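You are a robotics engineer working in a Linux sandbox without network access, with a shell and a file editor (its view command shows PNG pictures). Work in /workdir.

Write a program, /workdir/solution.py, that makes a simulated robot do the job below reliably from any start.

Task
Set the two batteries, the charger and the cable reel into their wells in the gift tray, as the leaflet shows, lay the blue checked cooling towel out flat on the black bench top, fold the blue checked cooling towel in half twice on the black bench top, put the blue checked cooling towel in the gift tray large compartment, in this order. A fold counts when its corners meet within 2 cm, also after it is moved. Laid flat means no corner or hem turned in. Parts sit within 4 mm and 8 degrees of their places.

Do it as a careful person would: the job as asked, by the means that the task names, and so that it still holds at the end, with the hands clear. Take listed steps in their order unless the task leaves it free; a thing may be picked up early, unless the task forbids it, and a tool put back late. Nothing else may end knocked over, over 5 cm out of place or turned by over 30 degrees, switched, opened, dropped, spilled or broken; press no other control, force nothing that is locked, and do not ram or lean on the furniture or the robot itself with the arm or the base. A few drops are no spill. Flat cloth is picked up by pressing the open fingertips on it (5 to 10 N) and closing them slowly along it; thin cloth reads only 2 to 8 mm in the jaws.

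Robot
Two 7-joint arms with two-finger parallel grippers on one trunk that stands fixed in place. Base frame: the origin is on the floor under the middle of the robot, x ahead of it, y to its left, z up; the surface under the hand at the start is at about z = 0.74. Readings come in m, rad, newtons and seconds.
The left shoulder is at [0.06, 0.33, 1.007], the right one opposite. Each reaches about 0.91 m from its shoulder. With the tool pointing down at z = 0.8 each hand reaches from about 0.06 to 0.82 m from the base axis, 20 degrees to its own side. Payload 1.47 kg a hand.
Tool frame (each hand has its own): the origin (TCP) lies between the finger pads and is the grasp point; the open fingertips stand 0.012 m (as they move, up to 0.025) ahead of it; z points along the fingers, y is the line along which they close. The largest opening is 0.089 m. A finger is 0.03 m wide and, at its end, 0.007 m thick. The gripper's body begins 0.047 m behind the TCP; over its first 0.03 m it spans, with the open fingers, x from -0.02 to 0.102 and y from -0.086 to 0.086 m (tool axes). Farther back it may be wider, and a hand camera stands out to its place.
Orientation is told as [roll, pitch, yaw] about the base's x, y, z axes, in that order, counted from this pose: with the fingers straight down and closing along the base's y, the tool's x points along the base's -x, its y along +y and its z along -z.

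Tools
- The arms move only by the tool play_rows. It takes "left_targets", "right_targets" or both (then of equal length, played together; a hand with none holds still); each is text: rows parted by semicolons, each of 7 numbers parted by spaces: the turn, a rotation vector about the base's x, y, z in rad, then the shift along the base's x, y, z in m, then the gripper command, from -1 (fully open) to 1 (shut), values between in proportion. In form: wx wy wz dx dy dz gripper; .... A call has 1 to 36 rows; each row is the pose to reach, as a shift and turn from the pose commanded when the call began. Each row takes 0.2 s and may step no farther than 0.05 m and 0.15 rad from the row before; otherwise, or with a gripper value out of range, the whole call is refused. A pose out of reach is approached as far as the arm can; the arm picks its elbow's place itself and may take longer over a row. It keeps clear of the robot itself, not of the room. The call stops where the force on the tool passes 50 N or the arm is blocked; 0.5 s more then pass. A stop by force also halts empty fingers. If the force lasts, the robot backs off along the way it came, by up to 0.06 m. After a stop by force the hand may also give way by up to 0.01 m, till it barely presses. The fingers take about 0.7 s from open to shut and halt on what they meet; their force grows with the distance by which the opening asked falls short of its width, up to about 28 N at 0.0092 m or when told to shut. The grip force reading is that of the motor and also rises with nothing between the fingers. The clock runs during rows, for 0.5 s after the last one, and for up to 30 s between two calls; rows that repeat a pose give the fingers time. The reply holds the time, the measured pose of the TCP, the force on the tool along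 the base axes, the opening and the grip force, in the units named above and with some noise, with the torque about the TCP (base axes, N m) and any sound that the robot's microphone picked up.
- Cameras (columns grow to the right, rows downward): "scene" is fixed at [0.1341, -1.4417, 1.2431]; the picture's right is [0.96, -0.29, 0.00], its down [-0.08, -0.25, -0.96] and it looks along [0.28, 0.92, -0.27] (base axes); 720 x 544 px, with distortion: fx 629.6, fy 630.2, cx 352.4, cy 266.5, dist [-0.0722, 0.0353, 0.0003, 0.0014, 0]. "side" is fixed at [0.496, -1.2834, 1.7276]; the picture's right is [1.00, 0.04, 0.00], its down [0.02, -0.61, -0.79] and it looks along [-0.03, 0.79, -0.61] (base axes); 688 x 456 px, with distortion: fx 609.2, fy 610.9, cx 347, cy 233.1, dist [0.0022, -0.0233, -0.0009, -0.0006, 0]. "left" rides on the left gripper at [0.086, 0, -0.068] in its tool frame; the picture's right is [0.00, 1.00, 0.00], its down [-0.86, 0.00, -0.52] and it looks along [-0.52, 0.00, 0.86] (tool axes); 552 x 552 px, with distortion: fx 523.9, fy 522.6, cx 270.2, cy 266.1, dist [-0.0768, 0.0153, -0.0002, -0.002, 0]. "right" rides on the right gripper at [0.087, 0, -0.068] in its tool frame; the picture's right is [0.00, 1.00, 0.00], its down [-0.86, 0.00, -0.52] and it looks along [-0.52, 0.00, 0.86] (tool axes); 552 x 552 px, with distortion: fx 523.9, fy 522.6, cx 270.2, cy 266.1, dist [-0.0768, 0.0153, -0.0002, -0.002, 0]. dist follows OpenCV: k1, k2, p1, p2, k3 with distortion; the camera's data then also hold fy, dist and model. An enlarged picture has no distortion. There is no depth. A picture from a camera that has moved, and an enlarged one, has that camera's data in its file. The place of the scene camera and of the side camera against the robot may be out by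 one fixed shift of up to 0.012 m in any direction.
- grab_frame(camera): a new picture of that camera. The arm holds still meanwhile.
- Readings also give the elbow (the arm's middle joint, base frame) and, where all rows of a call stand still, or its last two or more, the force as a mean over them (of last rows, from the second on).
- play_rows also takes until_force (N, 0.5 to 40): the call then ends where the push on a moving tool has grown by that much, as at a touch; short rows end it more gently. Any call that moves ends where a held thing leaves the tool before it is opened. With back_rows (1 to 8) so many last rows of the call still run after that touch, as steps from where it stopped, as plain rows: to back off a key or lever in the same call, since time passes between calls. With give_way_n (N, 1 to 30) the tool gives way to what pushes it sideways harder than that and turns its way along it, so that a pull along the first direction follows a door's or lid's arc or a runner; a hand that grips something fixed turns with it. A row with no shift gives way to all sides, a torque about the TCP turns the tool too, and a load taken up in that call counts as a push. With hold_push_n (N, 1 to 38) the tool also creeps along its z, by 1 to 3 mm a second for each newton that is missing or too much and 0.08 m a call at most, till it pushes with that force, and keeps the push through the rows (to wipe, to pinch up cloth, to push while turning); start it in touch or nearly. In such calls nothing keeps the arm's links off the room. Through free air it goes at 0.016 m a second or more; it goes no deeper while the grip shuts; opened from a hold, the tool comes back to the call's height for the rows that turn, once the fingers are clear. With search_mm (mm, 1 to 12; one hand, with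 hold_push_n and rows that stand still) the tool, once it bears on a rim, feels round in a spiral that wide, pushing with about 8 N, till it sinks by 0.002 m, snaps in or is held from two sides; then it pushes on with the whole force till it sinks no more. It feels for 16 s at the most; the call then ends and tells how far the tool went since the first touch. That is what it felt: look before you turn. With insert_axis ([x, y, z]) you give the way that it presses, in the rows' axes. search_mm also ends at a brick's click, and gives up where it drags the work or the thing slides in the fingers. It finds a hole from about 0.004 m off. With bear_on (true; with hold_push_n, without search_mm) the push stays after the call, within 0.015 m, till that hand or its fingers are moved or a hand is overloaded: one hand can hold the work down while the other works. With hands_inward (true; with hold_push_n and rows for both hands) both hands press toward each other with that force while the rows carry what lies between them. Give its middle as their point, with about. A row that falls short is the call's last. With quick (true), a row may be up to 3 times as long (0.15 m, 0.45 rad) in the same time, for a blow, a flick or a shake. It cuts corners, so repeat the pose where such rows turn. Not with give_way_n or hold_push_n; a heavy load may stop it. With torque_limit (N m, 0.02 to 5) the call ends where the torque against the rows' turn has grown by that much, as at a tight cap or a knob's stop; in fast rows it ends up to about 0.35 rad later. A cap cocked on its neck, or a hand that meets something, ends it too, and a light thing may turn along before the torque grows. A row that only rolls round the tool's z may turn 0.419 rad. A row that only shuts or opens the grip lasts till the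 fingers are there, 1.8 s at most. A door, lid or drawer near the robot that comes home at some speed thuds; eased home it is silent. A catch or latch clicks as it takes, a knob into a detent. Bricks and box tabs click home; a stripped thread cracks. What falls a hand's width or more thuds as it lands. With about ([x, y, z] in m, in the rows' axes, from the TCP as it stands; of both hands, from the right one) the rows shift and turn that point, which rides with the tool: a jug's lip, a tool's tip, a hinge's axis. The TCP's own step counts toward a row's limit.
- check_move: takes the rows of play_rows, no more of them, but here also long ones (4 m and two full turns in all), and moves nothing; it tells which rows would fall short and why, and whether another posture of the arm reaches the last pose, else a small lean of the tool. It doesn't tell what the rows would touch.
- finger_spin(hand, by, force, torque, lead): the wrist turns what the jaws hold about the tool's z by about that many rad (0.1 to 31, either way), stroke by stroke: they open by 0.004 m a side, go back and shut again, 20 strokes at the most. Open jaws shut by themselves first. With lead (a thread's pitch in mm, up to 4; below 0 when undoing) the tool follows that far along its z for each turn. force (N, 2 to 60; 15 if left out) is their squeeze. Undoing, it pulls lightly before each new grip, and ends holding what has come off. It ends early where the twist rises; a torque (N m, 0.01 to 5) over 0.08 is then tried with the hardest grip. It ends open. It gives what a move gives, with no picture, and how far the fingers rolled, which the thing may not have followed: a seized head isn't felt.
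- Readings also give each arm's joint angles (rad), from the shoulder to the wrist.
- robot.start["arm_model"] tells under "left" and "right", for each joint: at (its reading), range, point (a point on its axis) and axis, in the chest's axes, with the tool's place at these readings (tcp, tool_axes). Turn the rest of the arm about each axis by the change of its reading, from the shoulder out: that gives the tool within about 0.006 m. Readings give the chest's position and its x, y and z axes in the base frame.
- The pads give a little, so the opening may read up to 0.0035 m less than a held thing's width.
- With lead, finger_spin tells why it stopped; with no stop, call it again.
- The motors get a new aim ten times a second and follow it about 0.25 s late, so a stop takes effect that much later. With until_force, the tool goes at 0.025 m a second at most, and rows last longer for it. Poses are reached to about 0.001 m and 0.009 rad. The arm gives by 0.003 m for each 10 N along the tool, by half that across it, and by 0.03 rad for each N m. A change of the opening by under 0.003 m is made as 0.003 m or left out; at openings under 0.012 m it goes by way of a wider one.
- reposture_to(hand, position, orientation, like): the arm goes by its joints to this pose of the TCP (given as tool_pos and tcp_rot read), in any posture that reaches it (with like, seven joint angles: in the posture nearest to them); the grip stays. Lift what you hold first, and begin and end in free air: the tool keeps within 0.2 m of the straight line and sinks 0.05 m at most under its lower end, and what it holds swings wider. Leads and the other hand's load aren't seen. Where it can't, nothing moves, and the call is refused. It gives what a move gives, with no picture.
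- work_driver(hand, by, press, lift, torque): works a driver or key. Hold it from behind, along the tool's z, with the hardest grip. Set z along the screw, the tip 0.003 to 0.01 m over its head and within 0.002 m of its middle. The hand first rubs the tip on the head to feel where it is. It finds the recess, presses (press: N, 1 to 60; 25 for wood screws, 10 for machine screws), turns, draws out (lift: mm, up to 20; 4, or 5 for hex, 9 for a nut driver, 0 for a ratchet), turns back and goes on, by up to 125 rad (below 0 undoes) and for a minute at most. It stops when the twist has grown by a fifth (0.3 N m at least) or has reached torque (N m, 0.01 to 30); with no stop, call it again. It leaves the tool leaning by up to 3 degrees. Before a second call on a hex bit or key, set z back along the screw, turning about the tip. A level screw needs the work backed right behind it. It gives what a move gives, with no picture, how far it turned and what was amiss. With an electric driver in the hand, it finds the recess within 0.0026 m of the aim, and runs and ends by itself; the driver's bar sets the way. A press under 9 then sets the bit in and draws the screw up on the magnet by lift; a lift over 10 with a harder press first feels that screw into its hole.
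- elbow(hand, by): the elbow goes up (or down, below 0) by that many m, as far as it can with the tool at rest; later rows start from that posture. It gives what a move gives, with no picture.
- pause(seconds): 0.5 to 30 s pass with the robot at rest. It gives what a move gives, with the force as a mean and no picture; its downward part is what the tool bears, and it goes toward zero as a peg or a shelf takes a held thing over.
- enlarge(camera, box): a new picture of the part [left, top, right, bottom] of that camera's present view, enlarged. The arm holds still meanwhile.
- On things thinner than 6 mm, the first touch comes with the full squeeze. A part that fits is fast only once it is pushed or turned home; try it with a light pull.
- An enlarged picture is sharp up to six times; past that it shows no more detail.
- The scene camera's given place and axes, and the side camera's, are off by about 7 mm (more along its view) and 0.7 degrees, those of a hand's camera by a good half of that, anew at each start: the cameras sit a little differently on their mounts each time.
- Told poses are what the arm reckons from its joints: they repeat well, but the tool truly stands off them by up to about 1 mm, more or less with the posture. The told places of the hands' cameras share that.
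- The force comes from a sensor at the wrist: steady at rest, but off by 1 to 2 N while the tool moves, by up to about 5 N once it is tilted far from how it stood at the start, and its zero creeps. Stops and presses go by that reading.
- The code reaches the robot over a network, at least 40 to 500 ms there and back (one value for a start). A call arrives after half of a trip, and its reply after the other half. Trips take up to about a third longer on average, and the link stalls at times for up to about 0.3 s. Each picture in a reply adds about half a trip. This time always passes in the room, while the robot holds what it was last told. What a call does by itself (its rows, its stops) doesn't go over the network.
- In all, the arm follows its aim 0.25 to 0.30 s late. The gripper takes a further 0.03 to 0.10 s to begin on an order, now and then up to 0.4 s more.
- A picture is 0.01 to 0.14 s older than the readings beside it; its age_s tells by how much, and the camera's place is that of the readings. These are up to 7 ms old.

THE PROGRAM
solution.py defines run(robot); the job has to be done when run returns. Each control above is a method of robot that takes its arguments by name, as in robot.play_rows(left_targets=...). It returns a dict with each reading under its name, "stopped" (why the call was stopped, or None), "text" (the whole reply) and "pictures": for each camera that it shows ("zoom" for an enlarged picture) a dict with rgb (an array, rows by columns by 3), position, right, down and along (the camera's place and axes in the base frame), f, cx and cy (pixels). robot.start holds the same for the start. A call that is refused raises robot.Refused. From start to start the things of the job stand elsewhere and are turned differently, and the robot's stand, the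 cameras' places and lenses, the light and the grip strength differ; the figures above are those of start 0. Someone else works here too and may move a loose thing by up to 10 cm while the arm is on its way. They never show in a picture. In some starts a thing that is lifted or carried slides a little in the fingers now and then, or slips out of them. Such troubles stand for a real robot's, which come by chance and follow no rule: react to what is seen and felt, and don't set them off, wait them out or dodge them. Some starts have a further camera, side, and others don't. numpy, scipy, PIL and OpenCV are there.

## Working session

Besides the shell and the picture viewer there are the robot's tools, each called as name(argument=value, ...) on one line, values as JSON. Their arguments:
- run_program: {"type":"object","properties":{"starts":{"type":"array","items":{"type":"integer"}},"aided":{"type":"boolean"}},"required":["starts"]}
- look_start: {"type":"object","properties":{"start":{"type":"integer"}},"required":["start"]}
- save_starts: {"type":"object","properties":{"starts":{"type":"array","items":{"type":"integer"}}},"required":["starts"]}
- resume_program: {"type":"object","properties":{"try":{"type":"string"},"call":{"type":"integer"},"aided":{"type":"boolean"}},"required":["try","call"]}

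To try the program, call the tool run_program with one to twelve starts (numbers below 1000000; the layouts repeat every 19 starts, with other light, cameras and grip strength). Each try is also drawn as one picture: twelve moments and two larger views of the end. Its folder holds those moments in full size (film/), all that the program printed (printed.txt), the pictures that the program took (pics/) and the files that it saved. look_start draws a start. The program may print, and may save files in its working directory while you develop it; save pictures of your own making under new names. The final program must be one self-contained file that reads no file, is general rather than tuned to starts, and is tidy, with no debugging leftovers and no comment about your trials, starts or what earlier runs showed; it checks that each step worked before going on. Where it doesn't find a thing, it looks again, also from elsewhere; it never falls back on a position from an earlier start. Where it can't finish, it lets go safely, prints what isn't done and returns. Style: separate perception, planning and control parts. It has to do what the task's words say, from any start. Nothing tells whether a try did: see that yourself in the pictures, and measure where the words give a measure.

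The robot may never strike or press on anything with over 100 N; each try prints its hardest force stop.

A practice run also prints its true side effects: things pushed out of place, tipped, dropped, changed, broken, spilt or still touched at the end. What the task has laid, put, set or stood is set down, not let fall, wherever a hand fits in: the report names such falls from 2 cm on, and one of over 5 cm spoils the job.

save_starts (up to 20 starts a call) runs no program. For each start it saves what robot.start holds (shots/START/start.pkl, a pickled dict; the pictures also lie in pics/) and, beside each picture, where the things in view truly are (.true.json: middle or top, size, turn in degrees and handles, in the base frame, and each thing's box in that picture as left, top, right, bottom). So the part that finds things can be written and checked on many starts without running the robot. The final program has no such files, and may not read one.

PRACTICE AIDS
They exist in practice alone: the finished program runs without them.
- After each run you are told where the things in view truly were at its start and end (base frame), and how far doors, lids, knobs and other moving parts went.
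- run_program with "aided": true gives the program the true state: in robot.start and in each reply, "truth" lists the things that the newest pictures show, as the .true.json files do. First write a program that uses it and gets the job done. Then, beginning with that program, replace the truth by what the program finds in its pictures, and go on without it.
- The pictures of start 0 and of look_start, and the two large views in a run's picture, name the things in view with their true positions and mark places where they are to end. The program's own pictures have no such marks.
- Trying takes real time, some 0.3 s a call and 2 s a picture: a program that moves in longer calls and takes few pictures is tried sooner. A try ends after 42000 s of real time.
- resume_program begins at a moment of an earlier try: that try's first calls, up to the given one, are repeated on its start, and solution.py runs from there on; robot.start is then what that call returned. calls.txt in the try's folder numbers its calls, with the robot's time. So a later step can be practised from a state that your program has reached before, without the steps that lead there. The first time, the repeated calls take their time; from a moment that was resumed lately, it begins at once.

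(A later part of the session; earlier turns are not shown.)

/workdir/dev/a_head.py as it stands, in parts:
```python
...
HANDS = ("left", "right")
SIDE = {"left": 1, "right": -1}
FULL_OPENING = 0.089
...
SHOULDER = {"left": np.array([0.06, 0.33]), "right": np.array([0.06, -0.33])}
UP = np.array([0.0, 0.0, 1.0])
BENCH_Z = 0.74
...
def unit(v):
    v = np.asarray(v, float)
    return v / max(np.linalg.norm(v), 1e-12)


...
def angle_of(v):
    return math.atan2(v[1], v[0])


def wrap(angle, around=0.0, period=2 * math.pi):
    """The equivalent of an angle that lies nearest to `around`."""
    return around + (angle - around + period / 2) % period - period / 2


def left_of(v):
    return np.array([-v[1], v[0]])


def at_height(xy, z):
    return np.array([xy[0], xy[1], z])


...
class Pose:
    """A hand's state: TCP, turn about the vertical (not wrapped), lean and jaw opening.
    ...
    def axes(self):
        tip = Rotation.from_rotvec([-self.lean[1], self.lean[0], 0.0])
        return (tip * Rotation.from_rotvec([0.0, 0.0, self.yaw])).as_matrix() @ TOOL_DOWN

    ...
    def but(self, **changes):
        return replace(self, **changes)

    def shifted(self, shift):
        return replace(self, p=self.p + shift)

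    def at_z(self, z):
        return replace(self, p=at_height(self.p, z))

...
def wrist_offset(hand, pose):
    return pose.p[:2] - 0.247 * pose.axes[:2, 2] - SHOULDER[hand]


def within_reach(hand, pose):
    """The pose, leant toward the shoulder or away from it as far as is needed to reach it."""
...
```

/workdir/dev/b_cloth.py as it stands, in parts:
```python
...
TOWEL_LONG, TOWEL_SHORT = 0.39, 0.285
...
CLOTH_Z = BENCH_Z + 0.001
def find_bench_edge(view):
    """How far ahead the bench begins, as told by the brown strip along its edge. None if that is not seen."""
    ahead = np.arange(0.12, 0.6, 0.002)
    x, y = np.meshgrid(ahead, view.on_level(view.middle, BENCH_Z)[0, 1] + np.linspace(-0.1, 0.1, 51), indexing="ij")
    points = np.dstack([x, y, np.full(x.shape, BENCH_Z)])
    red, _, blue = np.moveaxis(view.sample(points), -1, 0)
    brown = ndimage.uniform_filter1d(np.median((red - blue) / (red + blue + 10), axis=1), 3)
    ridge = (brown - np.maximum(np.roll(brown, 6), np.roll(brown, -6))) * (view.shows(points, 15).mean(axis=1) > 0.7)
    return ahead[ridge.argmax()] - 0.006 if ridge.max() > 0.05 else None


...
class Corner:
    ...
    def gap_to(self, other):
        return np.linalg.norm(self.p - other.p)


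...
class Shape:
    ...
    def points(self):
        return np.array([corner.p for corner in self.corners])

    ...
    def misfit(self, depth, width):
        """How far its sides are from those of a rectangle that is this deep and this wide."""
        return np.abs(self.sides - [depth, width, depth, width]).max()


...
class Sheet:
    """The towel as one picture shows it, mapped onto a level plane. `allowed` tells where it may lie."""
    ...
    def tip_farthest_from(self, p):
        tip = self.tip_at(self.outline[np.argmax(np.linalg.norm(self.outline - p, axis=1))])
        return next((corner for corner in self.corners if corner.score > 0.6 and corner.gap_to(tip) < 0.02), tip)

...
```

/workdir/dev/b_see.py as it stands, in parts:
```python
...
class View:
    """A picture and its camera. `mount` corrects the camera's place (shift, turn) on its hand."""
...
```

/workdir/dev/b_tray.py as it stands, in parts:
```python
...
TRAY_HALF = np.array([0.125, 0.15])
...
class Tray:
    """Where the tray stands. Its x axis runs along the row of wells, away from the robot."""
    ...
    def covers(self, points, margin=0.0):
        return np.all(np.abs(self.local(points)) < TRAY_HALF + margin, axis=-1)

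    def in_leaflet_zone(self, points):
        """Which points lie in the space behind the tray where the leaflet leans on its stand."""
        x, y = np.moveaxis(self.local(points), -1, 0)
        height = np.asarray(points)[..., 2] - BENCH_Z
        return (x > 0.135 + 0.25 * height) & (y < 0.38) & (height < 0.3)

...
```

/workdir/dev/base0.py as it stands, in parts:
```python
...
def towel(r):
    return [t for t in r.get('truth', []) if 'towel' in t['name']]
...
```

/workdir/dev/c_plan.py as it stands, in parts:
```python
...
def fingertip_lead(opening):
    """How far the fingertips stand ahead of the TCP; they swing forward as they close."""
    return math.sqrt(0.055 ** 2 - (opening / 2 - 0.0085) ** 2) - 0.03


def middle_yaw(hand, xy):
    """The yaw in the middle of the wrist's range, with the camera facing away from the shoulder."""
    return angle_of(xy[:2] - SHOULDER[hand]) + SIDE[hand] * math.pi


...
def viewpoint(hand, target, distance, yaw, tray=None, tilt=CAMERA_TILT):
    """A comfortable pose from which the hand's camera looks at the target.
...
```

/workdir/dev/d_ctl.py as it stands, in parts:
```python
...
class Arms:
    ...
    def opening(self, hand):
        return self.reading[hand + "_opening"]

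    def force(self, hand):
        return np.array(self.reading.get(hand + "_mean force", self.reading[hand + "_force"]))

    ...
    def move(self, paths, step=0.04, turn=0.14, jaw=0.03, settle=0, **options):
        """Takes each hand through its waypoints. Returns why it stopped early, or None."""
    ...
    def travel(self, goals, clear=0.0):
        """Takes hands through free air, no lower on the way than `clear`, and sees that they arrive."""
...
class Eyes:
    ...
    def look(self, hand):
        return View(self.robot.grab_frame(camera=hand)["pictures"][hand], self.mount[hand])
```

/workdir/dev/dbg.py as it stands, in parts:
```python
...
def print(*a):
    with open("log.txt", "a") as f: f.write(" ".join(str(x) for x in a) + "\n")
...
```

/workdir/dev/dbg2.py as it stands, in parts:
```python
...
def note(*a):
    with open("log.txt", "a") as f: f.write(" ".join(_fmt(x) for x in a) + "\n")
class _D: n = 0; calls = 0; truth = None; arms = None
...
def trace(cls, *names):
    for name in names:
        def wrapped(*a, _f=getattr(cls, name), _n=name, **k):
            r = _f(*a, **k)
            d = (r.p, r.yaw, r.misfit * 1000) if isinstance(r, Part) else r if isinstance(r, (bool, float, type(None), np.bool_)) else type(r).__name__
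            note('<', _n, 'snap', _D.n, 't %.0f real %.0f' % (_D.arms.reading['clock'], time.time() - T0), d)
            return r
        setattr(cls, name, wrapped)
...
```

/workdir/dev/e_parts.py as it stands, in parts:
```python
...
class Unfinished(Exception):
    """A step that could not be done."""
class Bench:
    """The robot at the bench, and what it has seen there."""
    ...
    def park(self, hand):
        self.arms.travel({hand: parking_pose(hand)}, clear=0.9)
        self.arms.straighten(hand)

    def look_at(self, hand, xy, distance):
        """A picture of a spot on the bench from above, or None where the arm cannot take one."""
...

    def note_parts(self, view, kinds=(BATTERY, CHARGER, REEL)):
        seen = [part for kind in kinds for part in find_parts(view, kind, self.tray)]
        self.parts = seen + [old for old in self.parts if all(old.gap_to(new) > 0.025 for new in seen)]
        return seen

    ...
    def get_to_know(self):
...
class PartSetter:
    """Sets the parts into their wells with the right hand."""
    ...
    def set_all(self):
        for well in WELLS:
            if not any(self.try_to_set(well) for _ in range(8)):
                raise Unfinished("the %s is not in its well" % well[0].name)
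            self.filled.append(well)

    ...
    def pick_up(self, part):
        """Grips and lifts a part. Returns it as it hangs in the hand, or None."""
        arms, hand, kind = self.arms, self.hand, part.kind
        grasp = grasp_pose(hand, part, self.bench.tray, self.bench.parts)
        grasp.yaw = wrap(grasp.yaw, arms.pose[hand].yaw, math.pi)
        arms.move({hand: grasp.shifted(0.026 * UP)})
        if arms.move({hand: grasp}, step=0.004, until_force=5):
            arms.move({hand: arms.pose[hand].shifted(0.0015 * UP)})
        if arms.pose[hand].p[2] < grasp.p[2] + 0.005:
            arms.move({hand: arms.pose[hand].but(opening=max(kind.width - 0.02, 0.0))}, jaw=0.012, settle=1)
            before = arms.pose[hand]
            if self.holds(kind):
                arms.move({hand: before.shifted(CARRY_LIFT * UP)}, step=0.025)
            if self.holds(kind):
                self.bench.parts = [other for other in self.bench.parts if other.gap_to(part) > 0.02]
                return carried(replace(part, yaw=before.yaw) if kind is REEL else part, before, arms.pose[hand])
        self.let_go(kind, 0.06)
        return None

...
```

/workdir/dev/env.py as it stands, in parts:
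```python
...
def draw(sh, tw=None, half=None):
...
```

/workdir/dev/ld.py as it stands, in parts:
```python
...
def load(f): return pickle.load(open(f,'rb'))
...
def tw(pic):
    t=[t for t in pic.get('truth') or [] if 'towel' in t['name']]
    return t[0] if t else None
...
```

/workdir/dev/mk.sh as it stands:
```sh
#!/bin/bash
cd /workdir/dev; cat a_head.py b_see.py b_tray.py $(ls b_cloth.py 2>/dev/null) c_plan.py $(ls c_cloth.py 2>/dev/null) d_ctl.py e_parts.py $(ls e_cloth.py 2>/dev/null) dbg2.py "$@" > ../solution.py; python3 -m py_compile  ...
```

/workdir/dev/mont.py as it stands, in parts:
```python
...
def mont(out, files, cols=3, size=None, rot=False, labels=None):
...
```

```bash
cd /workdir/dev; sed -i 's/return ahead\[ridge.argmax()\] - 0.006 if/return ahead[ridge.argmax()] if/' b_cloth.py
cat > c_cloth.py <<'EOF'


# ---------------------------------------------------------------- planning: the towel

TIP_LEAD = fingertip_lead(0.0)
PINCH_DEPTH, PINCH_OPENING = 0.032, 0.05
HANGING = math.hypot(TOWEL_LONG, TOWEL_SHORT)


@dataclass
class WorkArea:
    """The free part of the bench, left of the tray, where the towel is laid out with its long edges across."""
    edge: float
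    tray: Tray

    @property
    def right(self):
        return self.tray.centre[1] + TRAY_HALF[1]

    @property
    def far(self):
        return self.edge + 0.035 + TOWEL_SHORT

    @property
    def middle(self):
        """As far from the tray and the leaflet as the right arm's reach allows."""
        x, y = SHOULDER["right"]
        in_reach = y + math.sqrt(max(0.68 ** 2 - (self.far - x) ** 2, 0.0)) + TOWEL_LONG / 2
        return max(np.clip(in_reach, self.right + 0.24, self.right + 0.33), 0.03)

    @property
    def centre(self):
        return np.array([self.far - TOWEL_SHORT / 2, self.middle])

    def shows_bench(self, view, points):
        """Which points on the bench are hidden by neither the tray nor the leaflet."""
        free = points[..., 0] > self.edge + 0.002
        for height in (0.0, 0.03, 0.1, 0.2):
            above = points + (view.centre - points) * height / (view.centre[2] - BENCH_Z)
            free &= ~self.tray.covers(above, 0.004) if height < 0.05 else True
            free &= ~self.tray.in_leaflet_zone(above)
        return free


def tip_pose(hand, xy, height, yaw, lean=(0.0, 0.0), opening=0.0):
    """The pose that has the fingertips at this height over a spot on the bench."""
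    tips = at_height(xy, BENCH_Z + height)
    pose = within_reach(hand, Pose(tips + TIP_LEAD * UP, yaw, lean, opening))
    return pose.but(p=tips - TIP_LEAD * pose.axes[:, 2])


def jaw_yaw(hand, direction, *stations):
    """The yaw that sets the jaws along a direction and leaves the wrist most play at the stations.

    A station is a spot and how far the hand will have turned by then."""
    middle = np.mean([middle_yaw(hand, xy) - turn for xy, turn in stations])
    return wrap(angle_of(direction) + math.pi / 2, middle, math.pi)


def pinch_pose(hand, corner, yaw):
    """The open hand astride a corner: one finger on the cloth and one on the bench beyond its tip."""
    xy = corner.p + corner.inward * (PINCH_DEPTH - PINCH_OPENING / 2)
    return tip_pose(hand, xy, 0.004, yaw, opening=PINCH_OPENING)


def can_pinch(hand, corner, tray):
    pose = pinch_pose(hand, corner, jaw_yaw(hand, corner.inward, (corner.p, 0.0)))
    return np.linalg.norm(pose.lean) < 0.1 and not tray.covers(pose.p, 0.035)


def side_by_side(area, x, height, span, yaws):
    return {hand: tip_pose(hand, (x, area.middle + SIDE[hand] * span / 2), height, yaws[hand]) for hand in HANDS}


def as_paths(stations):
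    return {hand: [poses[hand] for poses in stations] for hand in stations[0]}


def laying_line(start, end, length):
    """Places and heights along which a hanging cloth is laid down, dragging its lower end a little."""
    drag = abs(end - start) - length
    return [(start, length + 0.03), (start + drag, length - 0.01), (end - 0.03, 0.04), (end, 0.011)]


def edge_to_lift(sheet, area):
    """Two corners that lie at the ends of a long edge, by hand, and whether laying them out turns the towel over."""
    corners = [corner for corner in sheet.corners if corner.score > 0.6]
    if sheet.shape and sheet.area > 0.8 * TOWEL_LONG * TOWEL_SHORT:
        corners = [corner for corner in sheet.shape.corners if corner.blunt < 0.02]
    found = []
    for left, right in itertools.permutations(corners, 2):
        along = unit(left.p - right.p)
        square = abs(left.inward @ along + 0.707) < 0.2 and abs(right.inward @ along - 0.707) < 0.2
        sides = [np.sign(corner.inward @ left_of(along)) for corner in (left, right)]
        if (abs(left.gap_to(right) - TOWEL_LONG + 0.015) < 0.035 and along[1] > 0.3 and square and sides[0] == sides[1]
                and can_pinch("left", left, area.tray) and can_pinch("right", right, area.tray)):
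            found.append(({"left": left, "right": right}, bool(sides[0] < 0)))
    return max(found, key=lambda pair: pair[1], default=(None, False))
EOF
cat > e_cloth.py <<'EOF'


# ---------------------------------------------------------------- the job: handling cloth

class Slipped(Exception):
    """The towel is not where the hands expect it."""


class ClothHandler:
    """Sees, pinches, carries and releases the towel."""

    def __init__(self, bench):
        self.bench, self.arms, self.eyes = bench, bench.arms, bench.eyes
        self.area = WorkArea(bench.find_edge(), bench.tray)
        self.last_seen = self.area.centre + [0.1, 0.15]

    def sheet(self, view, z=CLOTH_Z):
        return Sheet(view, functools.partial(self.area.shows_bench, view), z)

    def view_from_above(self, hand, xy, distance):
        target = at_height(xy, BENCH_Z)
        yaws = (1.5 * math.pi, 0.5 * math.pi, math.pi) if hand == "left" else (-0.5 * math.pi, -math.pi)
        poses = [viewpoint(hand, target, distance, yaw, self.bench.tray, tilt=0.45) for yaw in yaws]
        pose = next(filter(None, poses), None)
        if pose:
            self.arms.travel({hand: pose}, clear=0.86)
        return self.sheet(self.eyes.look(hand))

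    def survey(self, distance=0.52):
        """The whole towel as seen from above; it is searched for where it is not in its last place."""
        self.bench.park("right")
        shifts = itertools.product((0.0, 0.25), (0.0, 0.3, -0.3))
        for xy in [self.last_seen] + [self.area.centre + shift for shift in shifts]:
            for _ in range(3):
                sheet = self.view_from_above("left", xy, distance)
                if sheet.area < 0.003:
                    break
                aim, xy = xy, (sheet.outline.min(axis=0) + sheet.outline.max(axis=0)) / 2
                if np.linalg.norm(xy - aim) < 0.05:
                    break
            if sheet.area > 0.003:
                self.last_seen = xy
                return sheet
        raise Unfinished("the towel was not found")

    def hover_over(self, corners, yaws):
        """Brings open hands over their corners and returns these as seen from there."""
        self.arms.travel({hand: pinch_pose(hand, corner, yaws[hand]).shifted(0.075 * UP).but(opening=FULL_OPENING)
                          for hand, corner in corners.items()}, clear=0.86)
        seen = {}
        for hand, corner in corners.items():
            sheet = self.sheet(self.eyes.look(hand))
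            if not len(sheet.outline) or np.linalg.norm(sheet.outline - corner.p, axis=1).min() > 0.022:
                raise Slipped
            seen[hand] = next((new for new in sheet.corners if new.score > 0.4 and new.gap_to(corner) < 0.015
                               and new.inward @ corner.inward > 0.9), corner)
            note("hover", hand, corner.p, (seen[hand].p - corner.p) * 1000, seen[hand].blunt * 1000, seen[hand].score)
        return seen

    def pinch(self, corners, yaws):
        """Presses the open fingertips on the corners and draws the outer finger in."""
        arms = self.arms
        poses = {hand: pinch_pose(hand, corner, yaws[hand]) for hand, corner in corners.items()}
        arms.move({hand: [pose.shifted(0.02 * UP), pose] for hand, pose in poses.items()}, step=0.02)
        arms.move({hand: arms.pose[hand] for hand in corners}, settle=1, hold_push_n=7)
        for _ in range(3):
            shifts = {hand: at_height(corners[hand].inward, 0.0) * STILL * arms.opening(hand) / 2 for hand in corners}
            if not arms.move({hand: arms.pose[hand].shifted(shift).but(opening=0.0) for hand, shift in shifts.items()},
                             jaw=0.007, hold_push_n=7):
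                break
            for hand in corners:
                arms.pose[hand].opening = arms.opening(hand)
        note("pinched", *[arms.opening(hand) * 1000 for hand in corners])
        self.carry({hand: arms.pose[hand].shifted(0.03 * UP).but(opening=0.0) for hand in corners})

    def take(self, corners, yaws):
        corners = self.hover_over(corners, yaws)
        self.pinch(corners, yaws)
        return corners

    def carry(self, paths, step=0.03, **options):
        """Moves hands that hold the towel, and sees that they still do."""
        stopped = self.arms.move(paths, step=step, **options)
        if stopped and "until_force" not in options or any(self.arms.opening(hand) < 0.0004 for hand in paths):
            note("slipped", stopped, *[self.arms.opening(hand) * 1000 for hand in paths])
            raise Slipped

    def release(self, *hands):
        arms = self.arms
        arms.move({hand: arms.pose[hand].but(opening=0.04) for hand in hands}, jaw=0.015)
        arms.move({hand: arms.pose[hand].at_z(max(arms.pose[hand].p[2], 0.85)) for hand in hands})

    def put_down(self):
        """Lowers whatever the hands still hold onto the bench and lets it go."""
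        arms = self.arms
        holding = [hand for hand in HANDS if arms.pose[hand].opening < 0.001 < arms.opening(hand) + 0.0006]
        if holding:
            arms.move({hand: within_reach(hand, arms.pose[hand].at_z(0.8)) for hand in holding}, step=0.03)
            self.last_seen = np.mean([arms.pose[hand].p[:2] for hand in holding], axis=0)
            self.release(*holding)

    def stroke(self, hand, corner, layers=1):
        """Brushes outward over a corner with closed fingers, just clear of the cloth, to turn its tip back out."""
        yaw = jaw_yaw(hand, corner.inward, (corner.p, 0.0))
        start, end = (tip_pose(hand, corner.p + corner.inward * depth, 0.0015 + 0.002 * layers, yaw)
                      for depth in (0.035, -0.02))
        self.arms.travel({hand: start.shifted(0.03 * UP)}, clear=0.84)
        self.arms.move({hand: [start, end]}, step=0.01)
        self.arms.move({hand: end.at_z(0.84)})


# ---------------------------------------------------------------- the job: laying the towel out flat

class Spreader:
    """Gets two corners of a long edge into the hands and lays the towel out from them."""

    def __init__(self, cloth):
        self.cloth, self.arms, self.area = cloth, cloth.arms, cloth.area

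    def lay_flat(self):
        """Returns the towel's shape once it lies flat in the work area."""
        stroked = False
        for _ in range(16):
            sheet = self.cloth.survey()
            shape = sheet.shape
            note("survey", _D.n - 1, sheet.area / TOWEL_LONG / TOWEL_SHORT,
                 shape and (shape.sides * 1000, shape.ragged * 1000, [c.blunt * 1000 for c in shape.corners]))
            if shape and shape.misfit(TOWEL_SHORT, TOWEL_LONG) < 0.012 and shape.ragged < 0.009:
                turned_in = [corner for corner in shape.corners if corner.blunt > 0.007]
                if not turned_in and np.linalg.norm(shape.points.mean(axis=0) - self.area.centre) < 0.05:
                    return shape
                if turned_in and not stroked:
                    for corner in turned_in:
                        self.cloth.stroke("left" if corner.p[1] > shape.points[:, 1].mean() else "right", corner)
                    stroked = True
                    continue
            stroked = False
            try:
                corners, turns_over = edge_to_lift(sheet, self.area)
                if corners:
                    self.lay_anew(corners, turns_over)
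                else:
                    self.untangle(sheet)
            except Slipped:
                self.cloth.put_down()
        raise Unfinished("the towel does not lie flat")

    def lay_anew(self, corners, turns_over):
        """Lifts the towel by the corners of a long edge and lays it out again."""
        swing = math.pi / 2 - angle_of(corners["left"].p - corners["right"].p)
        turns = {hand: swing + turns_over * SIDE[hand] * math.pi / 2 for hand in HANDS}
        ends = side_by_side(self.area, self.area.far, 0.0, TOWEL_LONG, dict.fromkeys(HANDS, 0.0))
        yaws = {hand: jaw_yaw(hand, corner.inward, (corner.p, 0.0), (ends[hand].p, turns[hand]))
                for hand, corner in corners.items()}
        self.cloth.take(corners, yaws)
        span = np.linalg.norm(self.arms.pose["left"].p - self.arms.pose["right"].p)
        self.lay(self.hang(span, yaws), {hand: yaws[hand] + turns[hand] for hand in HANDS})
        self.cloth.release(*HANDS)

    def hang(self, span, yaws):
        """Lifts the towel clear in both hands and draws it taut. Returns the distance between the hands."""
        arms, x, height = self.arms, self.area.edge + 0.1, TOWEL_SHORT + 0.05
        self.cloth.carry({hand: within_reach(hand, arms.pose[hand].at_z(0.92)) for hand in HANDS})
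        self.cloth.carry(side_by_side(self.area, x, height, span - 0.01, yaws), settle=2)
        slack = arms.force("right")[1] - arms.force("left")[1]
        while span < HANGING:
            self.cloth.carry(side_by_side(self.area, x, height, span, yaws), settle=2)
            note("  span", span, arms.force("right")[1] - arms.force("left")[1] - slack)
            if arms.force("right")[1] - arms.force("left")[1] - slack > 1.5:
                break
            span += 0.008
        return span - 0.008

    def lay(self, span, yaws, length=TOWEL_SHORT):
        """Lays the hanging towel down away from the robot."""
        area = self.area
        line = laying_line(area.edge - 0.015, area.far - TOWEL_SHORT + length - 0.012, length - 0.015)
        self.cloth.carry(as_paths([side_by_side(area, x, height, span, yaws) for x, height in line]))
        self.cloth.last_seen = area.centre

    def untangle(self, sheet):
        """Hangs the towel from one corner, which shows another. With no corner to be seen, any tip will do."""
        cloth, area = self.cloth, self.area
        corner = next((c for c in sheet.corners if c.score > 0.9 and can_pinch("left", c, area.tray)), None)
        middle = sheet.outline.mean(axis=0)
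        tips = sorted(sheet.outline[::10], key=lambda p: -np.linalg.norm(p - middle))
        first = corner or next(tip for tip in map(sheet.tip_at, tips) if can_pinch("left", tip, area.tray))
        cloth.take({"left": first}, {"left": jaw_yaw("left", first.inward, (first.p, 0.0))})
        self.trail()
        if corner:
            self.take_second_corner()
        else:
            cloth.release("left")

    def trail(self):
        """Hangs the towel from the left hand and lays it down lengthwise, its far end toward the right hand."""
        now, area = self.arms.pose["left"], self.area
        x, start = area.edge + 0.2, max(area.right + 0.08, -0.12)
        line = laying_line(start, start + HANGING + 0.03, HANGING - 0.02)
        self.cloth.carry({"left": [tip_pose("left", now.p[:2], 0.2, now.yaw), tip_pose("left", (x, now.p[1]), 0.42, math.pi)]
                          + [tip_pose("left", (x, y), max(height, 0.025), math.pi) for y, height in line]})
        self.cloth.last_seen = np.array([x, start + HANGING / 2])

    def take_second_corner(self):
        """With one corner in the left hand, the right takes corners until the two hold a long edge."""
        cloth, arms, level = self.cloth, self.arms, {"left": math.pi, "right": -math.pi}
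        for _ in range(3):
            held = arms.pose["left"].p[:2]
            sheet = cloth.view_from_above("right", (self.area.edge + 0.19, held[1] - 0.36), 0.4)
            if not len(sheet.outline):
                raise Slipped
            note("second", _D.n - 1, [(c.score, np.linalg.norm(c.p - held)) for c in sheet.corners if c.score > 0.3])
            neighbours = [c for c in sheet.corners if c.score > 0.8 and 0.31 < np.linalg.norm(c.p - held) < 0.385
                          and c.inward @ unit(held - c.p) > 0.3 and can_pinch("right", c, self.area.tray)]
            corner = neighbours[0] if neighbours else sheet.tip_farthest_from(held)
            cloth.take({"right": corner}, {"right": jaw_yaw("right", corner.inward, (corner.p, 0.0))})
            span = self.hang(min(np.linalg.norm(arms.pose["right"].p[:2] - held) - 0.02, 0.4), level)
            if span < 0.39:
                self.lay(span, level)
                break
            self.lay(span, level, TOWEL_LONG * TOWEL_SHORT / HANGING)
            cloth.release("right")
        cloth.release(*HANDS)
EOF
python3 - <<'EOF'
s=open('e_parts.py').read()
s=s.replace('''    def note_parts(self''','''    def find_edge(self):
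        """How far ahead the bench begins."""
        for xy in ((0.35, 0.0), (0.45, -0.1), (0.3, 0.1)):
            view = self.look_at("right", xy, 0.45)
            edge = view and find_bench_edge(view)
            if edge:
                return edge
        raise Unfinished("the bench's edge was not found")

    def note_parts(self''')
open('e_parts.py','w').write(s)
EOF
cat >> dbg2.py <<'EOF'
STILL = 1.0
def towel_truth():
    t = [t for t in _D.truth or [] if 'towel' in t['name']]
    return t and (str(np.array(t[0]['own_corners']).round(3).tolist()).replace(' ', ''), t[0].get('lies_open'))
def resumed_bench(robot):
    """Rebuilds the program's state at a resumed moment from /workdir/dev/state."""
    b = Bench(robot)
    for h, sg in (('left', 1), ('right', -1)):
        j = robot.start[h + '_joint angles']
        b.arms.pose[h].yaw = wrap(b.arms.pose[h].yaw, angle_of(wrist_offset(h, b.arms.pose[h])) + sg * (math.pi + j[6]))
        if b.arms.opening(h) < 0.012 and robot.start[h + '_grip_force'] > 10: b.arms.pose[h].opening = 0.
    return b
trace(ClothHandler, 'take', 'stroke')
trace(Spreader, 'lay_anew', 'hang', 'trail', 'lay')
_sv = ClothHandler.survey
def _survey(s, *a, **k):
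    r = _sv(s, *a, **k); note('truth', *(towel_truth() or [])); return r
ClothHandler.survey = _survey
EOF
cat > x3.py <<'EOF'
def run(robot):
    b = Bench(robot)
    try:
        b.get_to_know()
        PartSetter(b).set_all()
        note('STATE', b.tray.centre.tolist(), b.tray.yaw, *[b.eyes.mount[h].round(5).tolist() for h in HANDS])
        pickle.dump((b.tray.centre, b.tray.yaw, b.eyes.mount), open('state.pkl', 'wb'))
        c = ClothHandler(b); note('edge', c.area.edge, c.area.middle)
        Spreader(c).lay_flat()
    except Unfinished as e:
        print(e)
EOF
sed -i 's/for _ in range(16):/for _ in range(5):/' e_cloth.py
./mk.sh x3.py; tail -3 ../runs/024_start1/calls.txt | cut -c1-200
```

```text
123 208.7 s play_rows
124 213.0 s play_rows
125 213.2 s grab_frame
```

run_program(starts=[0,1,3,12,18], aided=true)

```text
start 0: the program ran to its end; ended at 559 s after 290 calls; force stops 1, the hardest at 96 N; side effects: gt towel on the floor; picture: runs/025_start0/film.png
truly, at the start (base frame, m): gift battery middle [0.278, 0.015, 0.749], turned 154.0 degrees; gift battery middle [0.258, -0.27, 0.749], turned -28.0 degrees; charger middle [0.265, -0.406, 0.751], turned -78.0 degrees; cable reel middle [0.434, -0.031, 0.749], turned -34.0 degrees; blue checked cooling towel middle [0.558, 0.331, 0.759], its own corners [[0.511, 0.412, 0.741], [0.466, 0.367, 0.741], [0.682, 0.285, 0.746], [0.694, 0.401, 0.741]], 30% lying open; black bench top top [0.57, 0.03, 0.74], turned 90.0 degrees; gift tray large compartment top [0.46, -0.241, 0.744], turned -90.0 degrees; gift tray middle [0.46, -0.29, 0.755], turned -90.0 degrees; leaflet middle [0.734, -0.309, 0.873], turned -87.0 degrees
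truly, at the end (base frame, m): gift battery middle [0.365, -0.388, 0.754], turned 0.0 degrees; gift battery middle [0.408, -0.39, 0.754], turned 0.0 degrees; charger middle [0.468, -0.389, 0.755], turned -90.0 degrees; cable reel middle [0.539, -0.389, 0.753], turned -34.0 degrees; blue checked cooling towel middle [0.208, -0.003, 0.06], its own corners [[0.165, 0.033, 0.047], [0.264, -0.04, 0.078], [0.131, 0.124, 0.047], [0.254, -0.029, 0.006]], 19% lying open; black bench top top [0.57, 0.03, 0.74], turned 90.0 degrees; gift tray large compartment top [0.46, -0.241, 0.744], turned -90.0 degrees; gift tray middle [0.46, -0.29, 0.755], turned -90.0 degrees; leaflet middle [0.734, -0.309, 0.873], turned -87.0 degrees
the towel was not found

start 1: the program ran to its end; ended at 550 s after 321 calls; force stops 0; side effects: gt towel on the floor; picture: runs/025_start1/film.png
truly, at the start (base frame, m): gift battery middle [0.539, -0.101, 0.749], turned 150.0 degrees; gift battery middle [0.404, -0.262, 0.749], turned -50.0 degrees; charger middle [0.418, -0.407, 0.751], turned -82.0 degrees; cable reel middle [0.51, 0.066, 0.749], turned -112.0 degrees; blue checked cooling towel middle [0.574, 0.339, 0.76], its own corners [[0.513, 0.396, 0.742], [0.474, 0.321, 0.741], [0.713, 0.323, 0.746], [0.672, 0.421, 0.741]], 24% lying open; black bench top top [0.72, -0.02, 0.74], turned 90.0 degrees; gift tray large compartment top [0.61, -0.291, 0.744], turned -90.0 degrees; gift tray middle [0.61, -0.34, 0.755], turned -90.0 degrees
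truly, at the end (base frame, m): gift battery middle [0.516, -0.44, 0.753], turned 0.0 degrees; gift battery middle [0.559, -0.441, 0.754], turned 0.0 degrees; charger middle [0.62, -0.44, 0.755], turned -90.0 degrees; cable reel middle [0.69, -0.44, 0.753], turned -111.0 degrees; blue checked cooling towel middle [0.338, 0.308, 0.017], its own corners [[0.399, 0.161, 0.016], [0.376, 0.258, 0.008], [0.272, 0.316, 0.001], [0.301, 0.32, 0.001]], 21% lying open; black bench top top [0.72, -0.02, 0.74], turned 90.0 degrees; gift tray large compartment top [0.611, -0.291, 0.744], turned -90.0 degrees
the towel does not lie flat

start 3: the program ran to its end; ended at 533 s after 261 calls; force stops 0; side effects: none; picture: runs/025_start3/film.png
truly, at the start (base frame, m): gift battery middle [0.286, -0.175, 0.749], turned 32.0 degrees; gift battery middle [0.322, -0.037, 0.749], turned 176.0 degrees; charger middle [0.314, -0.354, 0.751], turned 91.0 degrees; cable reel middle [0.31, 0.077, 0.749], turned -21.0 degrees; blue checked cooling towel middle [0.591, 0.446, 0.757], its own corners [[0.529, 0.506, 0.741], [0.492, 0.44, 0.741], [0.719, 0.453, 0.742], [0.753, 0.472, 0.741]], 29% lying open; black bench top top [0.62, 0.13, 0.74], turned 90.0 degrees; gift tray large compartment top [0.51, -0.141, 0.744], turned -90.0 degrees; gift tray middle [0.51, -0.19, 0.755], turned -90.0 degrees; leaflet middle [0.849, -0.127, 0.873], turned -93.0 degrees
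truly, at the end (base frame, m): gift battery middle [0.458, -0.29, 0.753], turned 0.0 degrees; gift battery middle [0.416, -0.291, 0.753], turned 0.0 degrees; charger middle [0.519, -0.289, 0.755], turned -90.0 degrees; cable reel middle [0.59, -0.29, 0.753], turned -16.0 degrees; blue checked cooling towel middle [0.447, 0.278, 0.741], its own corners [[0.304, 0.079, 0.741], [0.58, 0.106, 0.754], [0.592, 0.479, 0.741], [0.302, 0.47, 0.749]], 100% lying open; black bench top top [0.62, 0.13, 0.74], turned 90.0 degrees; gift tray large compartment top [0.51, -0.141, 0.744], turned -90.0 degrees; gift tray middle [0.51, -0.19, 0.755], turned -90.0 degrees; leaflet middle [0.849, -0.127, 0.873], turned -93.0 degrees
the towel does not lie flat

start 12: the program ran to its end; ended at 566 s after 296 calls; force stops 1, the hardest at 60 N; side effects: none; picture: runs/025_start12/film.png
truly, at the start (base frame, m): gift battery middle [0.34, -0.268, 0.749], turned 11.0 degrees; gift battery middle [0.418, -0.079, 0.749], turned -89.0 degrees; charger middle [0.367, -0.394, 0.751], turned -54.0 degrees; cable reel middle [0.383, 0.064, 0.749], turned 15.0 degrees; blue checked cooling towel middle [0.627, 0.29, 0.757], its own corners [[0.604, 0.367, 0.741], [0.526, 0.345, 0.741], [0.735, 0.192, 0.741], [0.791, 0.271, 0.741]], 30% lying open; black bench top top [0.67, 0.03, 0.74], turned 90.0 degrees; gift tray large compartment top [0.56, -0.241, 0.744], turned -90.0 degrees; gift tray middle [0.56, -0.29, 0.755], turned -90.0 degrees; leaflet middle [0.831, -0.193, 0.873], turned -83.0 degrees
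truly, at the end (base frame, m): gift battery middle [0.509, -0.389, 0.754], turned 0.0 degrees; gift battery middle [0.465, -0.39, 0.753], turned 0.0 degrees; charger middle [0.569, -0.389, 0.755], turned -90.0 degrees; cable reel middle [0.641, -0.389, 0.753], turned 1.0 degrees; blue checked cooling towel middle [0.502, 0.186, 0.741], its own corners [[0.347, 0.375, 0.743], [0.639, 0.379, 0.743], [0.647, 0.007, 0.754], [0.385, -0.002, 0.741]], 98% lying open; black bench top top [0.67, 0.03, 0.74], turned 90.0 degrees; gift tray large compartment top [0.56, -0.241, 0.744], turned -90.0 degrees; leaflet middle [0.831, -0.193, 0.873], turned -83.0 degrees; gift tray middle [0.56, -0.29, 0.755], turned -90.0 degrees
the towel does not lie flat

start 18: the program crashed; ended at 11 s after 4 calls; force stops 0; side effects: none; picture: runs/025_start18/film.png
truly, at the start (base frame, m): gift battery middle [0.581, -0.198, 0.749], turned -75.0 degrees; gift battery middle [0.354, -0.401, 0.749], turned 2.0 degrees; charger middle [0.384, -0.48, 0.751], turned 60.0 degrees; cable reel middle [0.451, -0.26, 0.749], turned 124.0 degrees; blue checked cooling towel middle [0.544, 0.193, 0.755], its own corners [[0.497, 0.253, 0.741], [0.434, 0.2, 0.741], [0.674, 0.188, 0.741], [0.699, 0.255, 0.741]], 31% lying open; black bench top top [0.67, -0.17, 0.74], turned 90.0 degrees; gift tray large compartment top [0.56, -0.441, 0.744], turned -90.0 degrees; gift tray middle [0.56, -0.49, 0.755], turned -90.0 degrees
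truly, at the end (base frame, m): gift battery middle [0.581, -0.198, 0.749], turned -75.0 degrees; gift battery middle [0.354, -0.401, 0.749], turned 2.0 degrees; charger middle [0.384, -0.48, 0.751], turned 60.0 degrees; cable reel middle [0.451, -0.26, 0.749], turned 124.0 degrees; blue checked cooling towel middle [0.544, 0.193, 0.755], its own corners [[0.497, 0.253, 0.741], [0.434, 0.2, 0.741], [0.674, 0.188, 0.741], [0.699, 0.255, 0.741]], 31% lying open; black bench top top [0.67, -0.17, 0.74], turned 90.0 degrees; gift tray large compartment top [0.56, -0.441, 0.744], turned -90.0 degrees; gift tray middle [0.56, -0.49, 0.755], turned -90.0 degrees
Traceback (most recent call last):
  File "solution.py", line 1483, in run
    b.get_to_know()
    ~~~~~~~~~~~~~^^
  File "solution.py", line 1448, in wrapped
    r = _f(*a, **k)
  File "solution.py", line 1064, in get_to_know
    self.locate_tray()
    ~~~~~~~~~~~~~~~~^^
  File "solution.py", line 1008, in locate_tray
    view = self.look_at("right", xy, 0.55)
  File "solution.py", line 1001, in look_at
    self.arms.travel({hand: pose}, clear=0.86)
    ~~~~~~~~~~~~~~~~^^^^^^^^^^^^^^^^^^^^^^^^^^
  File "solution.py", line 947, in travel
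    if self.move(paths) and any(np.linalg.norm(self.force(hand)) > 15 for hand in goals):
       ~~~~~~~~~^^^^^^^
  File "solution.py", line 1430, in _move
    r = _move0(s, paths, **k)
  File "solution.py", line 905, in move
    reply = self.robot.play_rows(
Refused: row 1 steps farther than a row can; nothing moved
```

```bash
cd /workdir/runs; for s in 0 1 3 12; do echo "#### $s"; sed -n '/^edge/,$p' 025_start$s/log.txt | grep -v -E "^  span|^< (lay|hang|take)" | cut -c1-190 | head -38; done; cat 025_start18/log.txt | cut -c1-250
```

```text
#### 0
edge 0.216 0.191
truth [[0.511,0.412,0.741],[0.466,0.367,0.741],[0.682,0.285,0.746],[0.694,0.401,0.741]] 0.300
survey 36 0.306 None
hover left [0.695 0.401] [ 0.522 -1.169] 1.235 1.161
pinched 2.000
< trail snap 38 t 256 real 242 None
second 38 ((1.299 0.277) (1.186 0.445) (0.485 0.431))
hover right [0.309 0.023] [-1.062  0.896] 2.101 1.159
pinched 2.400
second 40 ()
hover right [ 0.47  -0.032] [0. 0.] 0.000 0.000
pinched 2.700
second 42 ()
hover right [ 0.475 -0.035] [0. 0.] 0.000 0.000
pinched 2.700
truth [[0.398,0.115,0.741],[0.466,-0.033,0.749],[0.29,0.255,0.746],[0.471,0.413,0.741]] 0.390
survey 44 0.411 None
hover left [0.29  0.254] [1.185 1.339] 0.000 1.317
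STOP stopped in row 8 (left hand): the force on the tool passed its limit at 96 N (the readings are from after the stop); the commanded pose is now the measured one 397.300 [0.322 0.251 0.76
pinched 1.600
< trail snap 46 t 412 real 713 None
second 46 ((1.292 0.421) (1.181 0.373))
hover right [0.502 0.091] [-8.362 -4.731] 1.468 1.048
pinched 3.200
truth [[0.367,-0.063,0.741],[0.488,0.028,0.748],[0.543,0.39,0.745],[0.267,0.313,0.741]] 0.870
survey 48 0.928 ([213.16  399.531 318.463 398.037] 13.225 (8.367 8.257 20.371 6.686))
hover left [0.261 0.317] [7.814 4.597] 3.456 0.956
hover right [ 0.36  -0.069] [6.405 4.993] 1.673 1.247
pinched 2.000 2.000
truth [[0.548,-0.006,0.749],[0.265,-0.01,0.747],[0.253,0.377,0.742],[0.535,0.371,0.75]] 1.000
survey 51 1.049 ([287.528 394.992 298.659 397.802] 2.757 (6.584 2.226 7.814 5.662))
hover left [0.248 0.379] [ 2.185 -2.062] 2.751 1.242
hover right [ 0.259 -0.019] [4.848 0.627] 6.865 0.894
pinched 1.600 2.000
STOP stopped in row 15 (left hand): the held thing left the tool; the commanded pose is now the measured one 525.100 [0.238 0.374 1.037] [0.237 0.008 1.037]
slipped stopped in row 15 (left hand): the held thing left the tool; the commanded pose is now the measured one 0.000 2.000
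#### 1
edge 0.366 0.131
truth [[0.513,0.396,0.742],[0.474,0.321,0.741],[0.713,0.323,0.746],[0.672,0.421,0.741]] 0.240
survey 50 0.248 None
hover left [0.673 0.424] [-0.8   -0.715] 1.515 0.882
pinched 5.300
< trail snap 52 t 357 real 348 None
second 52 ((1.310 0.463) (0.589 0.404))
hover right [ 0.533 -0.058] [ 0.84 -0.16] 2.288 1.318
pinched 2.000
second 54 ((1.335 0.373) (1.057 0.460))
hover right [0.393 0.062] [-1.971 -1.237] 1.622 1.312
pinched 1.500
truth [[0.697,-0.064,0.751],[0.42,-0.053,0.75],[0.434,0.335,0.743],[0.677,0.3,0.756]] 0.940
survey 56 0.997 ([303.419 379.208 267.315 398.653] 11.061 (12.408 4.060 4.385 2.825))
hover left [0.433 0.336] [ 1.813 -0.528] 1.010 1.350
hover right [ 0.407 -0.062] [3.478 0.755] 10.353 1.189
pinched 0.000 2.400
STOP stopped in row 1 (left hand): the held thing left the tool; the commanded pose is now the measured one 446.200 [0.454 0.31  0.794] [ 0.433 -0.04   0.792]
slipped stopped in row 1 (left hand): the held thing left the tool; the commanded pose is now the measured one 0.000 2.400
truth [[0.697,-0.067,0.741],[0.417,-0.055,0.749],[0.44,0.325,0.75],[0.676,0.302,0.756]] 0.940
survey 61 1.002 ([305.712 384.694 266.403 397.944] 10.038 (15.136 9.822 5.173 9.164))
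hover left [0.433 0.332] [ 1.968 -5.486] 5.467 0.980
hover right [ 0.403 -0.065] [11.682  0.699] 8.666 0.791
pinched 2.000 2.400
truth [[0.409,-0.058,0.742],[0.689,-0.048,0.751],[0.695,0.326,0.741],[0.413,0.329,0.741]] 0.970
survey 64 1.045 ([295.73  389.712 294.367 396.663] 7.678 (4.705 13.432 6.023 7.359))
< stroke snap 65 t 507 real 705 None
< stroke snap 65 t 514 real 712 None
truth [[0.413,-0.06,0.743],[0.703,-0.059,0.748],[0.696,0.327,0.741],[0.411,0.331,0.741]] 1.000
survey 65 1.058 ([297.147 394.85  295.097 396.698] 2.833 (3.321 4.819 6.719 4.655))
hover left [0.412 0.336] [-2.366 -3.979] 2.984 1.288
hover right [ 0.411 -0.061] [0.956 0.126] 2.341 1.309
pinched 2.000 1.500
STOP stopped in row 13 (right hand): the held thing left the tool; the commanded pose is now the measured one 544.700 [0.352 0.31  1.063] [ 0.353 -0.049  1.063]
slipped stopped in row 13 (right hand): the held thing left the tool; the commanded pose is now the measured one 2.000 0.000
#### 3
edge 0.266 0.291
truth [[0.529,0.506,0.741],[0.492,0.44,0.741],[0.719,0.453,0.742],[0.753,0.472,0.741]] 0.290
survey 40 0.300 ([220.245 130.149 274.761 160.617] 59.926 (11.762 16.391 23.383 24.461))
hover left [0.753 0.475] [ 1.233 -0.716] 2.851 1.267
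pinched 2.000
< trail snap 42 t 299 real 284 None
second 42 ((1.108 0.440))
hover right [0.417 0.116] [2.769 1.589] 1.678 1.103
pinched 2.400
second 44 ((1.335 0.369) (0.497 0.448))
hover right [0.318 0.203] [ 0.016 -1.2  ] 0.977 1.283
pinched 1.600
truth [[0.586,0.106,0.746],[0.298,0.122,0.741],[0.339,0.515,0.744],[0.561,0.469,0.745]] 0.930
survey 46 0.984 ([301.184 381.788 259.366 398.606] 10.276 (7.366 4.412 3.028 1.637))
hover left [0.335 0.514] [ 2.469 -0.094] 0.812 1.387
hover right [0.291 0.118] [ 7.731 -0.3  ] 3.166 1.274
pinched 2.000 2.400
truth [[0.306,0.096,0.741],[0.584,0.116,0.755],[0.594,0.485,0.741],[0.309,0.487,0.741]] 1.000
survey 49 1.056 ([297.093 393.852 295.692 396.505] 3.678 (2.887 13.033 4.486 9.956))
hover left [0.3  0.49] [ 4.69  -3.895] 3.509 0.798
hover right [0.304 0.094] [1.293 3.13 ] 1.182 1.250
pinched 2.400 1.600
truth [[0.596,0.099,0.75],[0.308,0.102,0.741],[0.303,0.484,0.742],[0.574,0.473,0.756]] 1.000
survey 52 1.054 ([296.112 396.281 295.86  394.518] 8.480 (7.919 0.866 19.137 5.823))
< stroke snap 53 t 476 real 705 None
< stroke snap 53 t 487 real 714 None
truth [[0.596,0.099,0.75],[0.307,0.096,0.741],[0.303,0.484,0.742],[0.584,0.482,0.754]] 1.000
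survey 53 1.056 ([296.204 396.374 296.059 394.344] 8.308 (3.909 0.923 14.297 5.641))
hover left [0.3   0.487] [ 2.438 -3.614] 0.813 1.176
hover right [0.305 0.093] [3.988 0.15 ] 3.249 1.265
pinched 1.600 2.400
#### 12
edge 0.316 0.191
truth [[0.604,0.367,0.741],[0.526,0.345,0.741],[0.735,0.192,0.741],[0.791,0.271,0.741]] 0.300
survey 35 0.319 ([200.422 172.841 285.248 144.171] 59.710 (3.600 16.649 20.466 20.159))
hover left [0.599 0.382] [-2.047  9.648] 0.000 0.951
pinched 7.600
< trail snap 37 t 244 real 251 None
second 37 ((1.309 0.388) (1.087 0.241))
hover right [0.56  0.068] [-7.335  3.435] 0.904 1.127
pinched 1.600
second 39 ((0.841 0.420))
hover right [ 0.576 -0.025] [-11.736   9.049] 0.545 0.470
pinched 2.000
second 41 ()
hover right [ 0.594 -0.015] [0. 0.] 0.000 0.000
pinched 6.800
truth [[0.574,0.411,0.742],[0.357,0.288,0.75],[0.561,-0.004,0.778],[0.412,0.164,0.741]] 0.560
survey 43 0.585 None
hover left [0.35  0.289] [-2.413 -0.903] 8.679 1.230
pinched 1.600
< trail snap 45 t 395 real 791 None
second 45 ((0.456 0.476))
hover right [ 0.419 -0.002] [ 5.526 -9.225] 11.819 0.440
pinched 2.400
second 47 ((1.380 0.383))
hover right [0.347 0.111] [ 0.284 -1.747] 1.161 1.339
pinched 2.000
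truth [[0.367,0.376,0.763],[0.645,0.376,0.748],[0.639,-0.001,0.746],[0.357,-0.006,0.741]] 0.950
survey 49 1.019 ([291.527 390.163 282.54  394.685] 4.112 (9.996 1.037 0.000 6.770))
< stroke snap 50 t 489 real 1039 None
truth [[0.367,0.376,0.763],[0.645,0.376,0.748],[0.639,-0.001,0.746],[0.354,-0.008,0.741]] 0.950
survey 50 1.019 ([291.374 389.796 282.382 395.058] 4.415 (7.473 0.903 0.000 6.390))
hover left [0.355 0.384] [ 2.069 -6.37 ] 7.312 1.010
hover right [ 0.346 -0.011] [8.425 0.557] 3.043 1.184
STOP stopped in row 8 (left hand): the force on the tool passed its limit at 60 N (the readings are from after the stop); the commanded pose is now the measured one 506.900 [0.38  0.354 0.76
pinched 2.000 2.400
truth [[0.647,0.39,0.741],[0.358,0.393,0.752],[0.354,0.005,0.741],[0.625,0.018,0.751]] 1.000
survey 53 1.053 ([297.743 393.906 294.873 393.724] 7.281 (4.899 13.162 4.121 0.047))
hover left [0.356 0.394] [-1.924 -0.365] 3.456 1.265cat: 025_start18/log.txt: No such file or directory
```

```bash
cd /workdir/dev; cat > t8.py <<'EOF'
from env import *
import re
ims=[];lab=[]
for a in sys.argv[3:]:
    run,nums=a.split(':'); r,s=run.split('s')
    d='/workdir/runs/%s_start%s'%(r,s)
    st=glob.glob(d+'/state.pkl')
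    for n in nums.split(','):
        f=glob.glob(d+'/snap_%03d_*.pkl'%int(n))[0]
        p=load(f); v=View(p,p.get('mount',np.zeros(6)))
        allow=lambda g:g[...,0]>.2
        if 'area' in p:
            A=WorkArea(p['area'][0],Tray(*p['area'][1:])); allow=lambda g:A.shows_bench(v,g)
        sh=Sheet(v,allow)
        ims.append(draw(sh,tw(p))); lab.append('%s:%s A%.2f'%(run,n,sh.area/TOWEL_LONG/TOWEL_SHORT))
mont('/workdir/v/a.jpg',ims,int(sys.argv[1]),int(sys.argv[2]),labels=lab)
EOF
python3 t8.py 4 400 025s0:38,40,48,51 025s1:54,56,64,65 025s3:49,52,53 025s12:39; grep -n -B3 -A2 " 397.3" ../runs/025_start0/calls.txt | cut -c1-100; grep -E "^  span" ../runs/025_start1/log.txt | tr '\n' ' ' | sed 's/  span//g'
```

```text
211-211 391.8 s grab_frame
212-212 393.6 s play_rows
213-213 394.7 s play_rows
214:214 397.3 s play_rows
215-215 398.4 s play_rows
216-216 399.3 s play_rows
 0.400 0.310  0.408 0.340  0.416 0.290  0.424 0.270  0.432 0.260  0.440 0.490  0.448 0.670  0.456 1.020  0.464 1.670  0.333 0.940  0.341 5.600  0.343 0.150  0.351 2.230  0.349 0.180  0.357 0.310  0.365 2.760 
```

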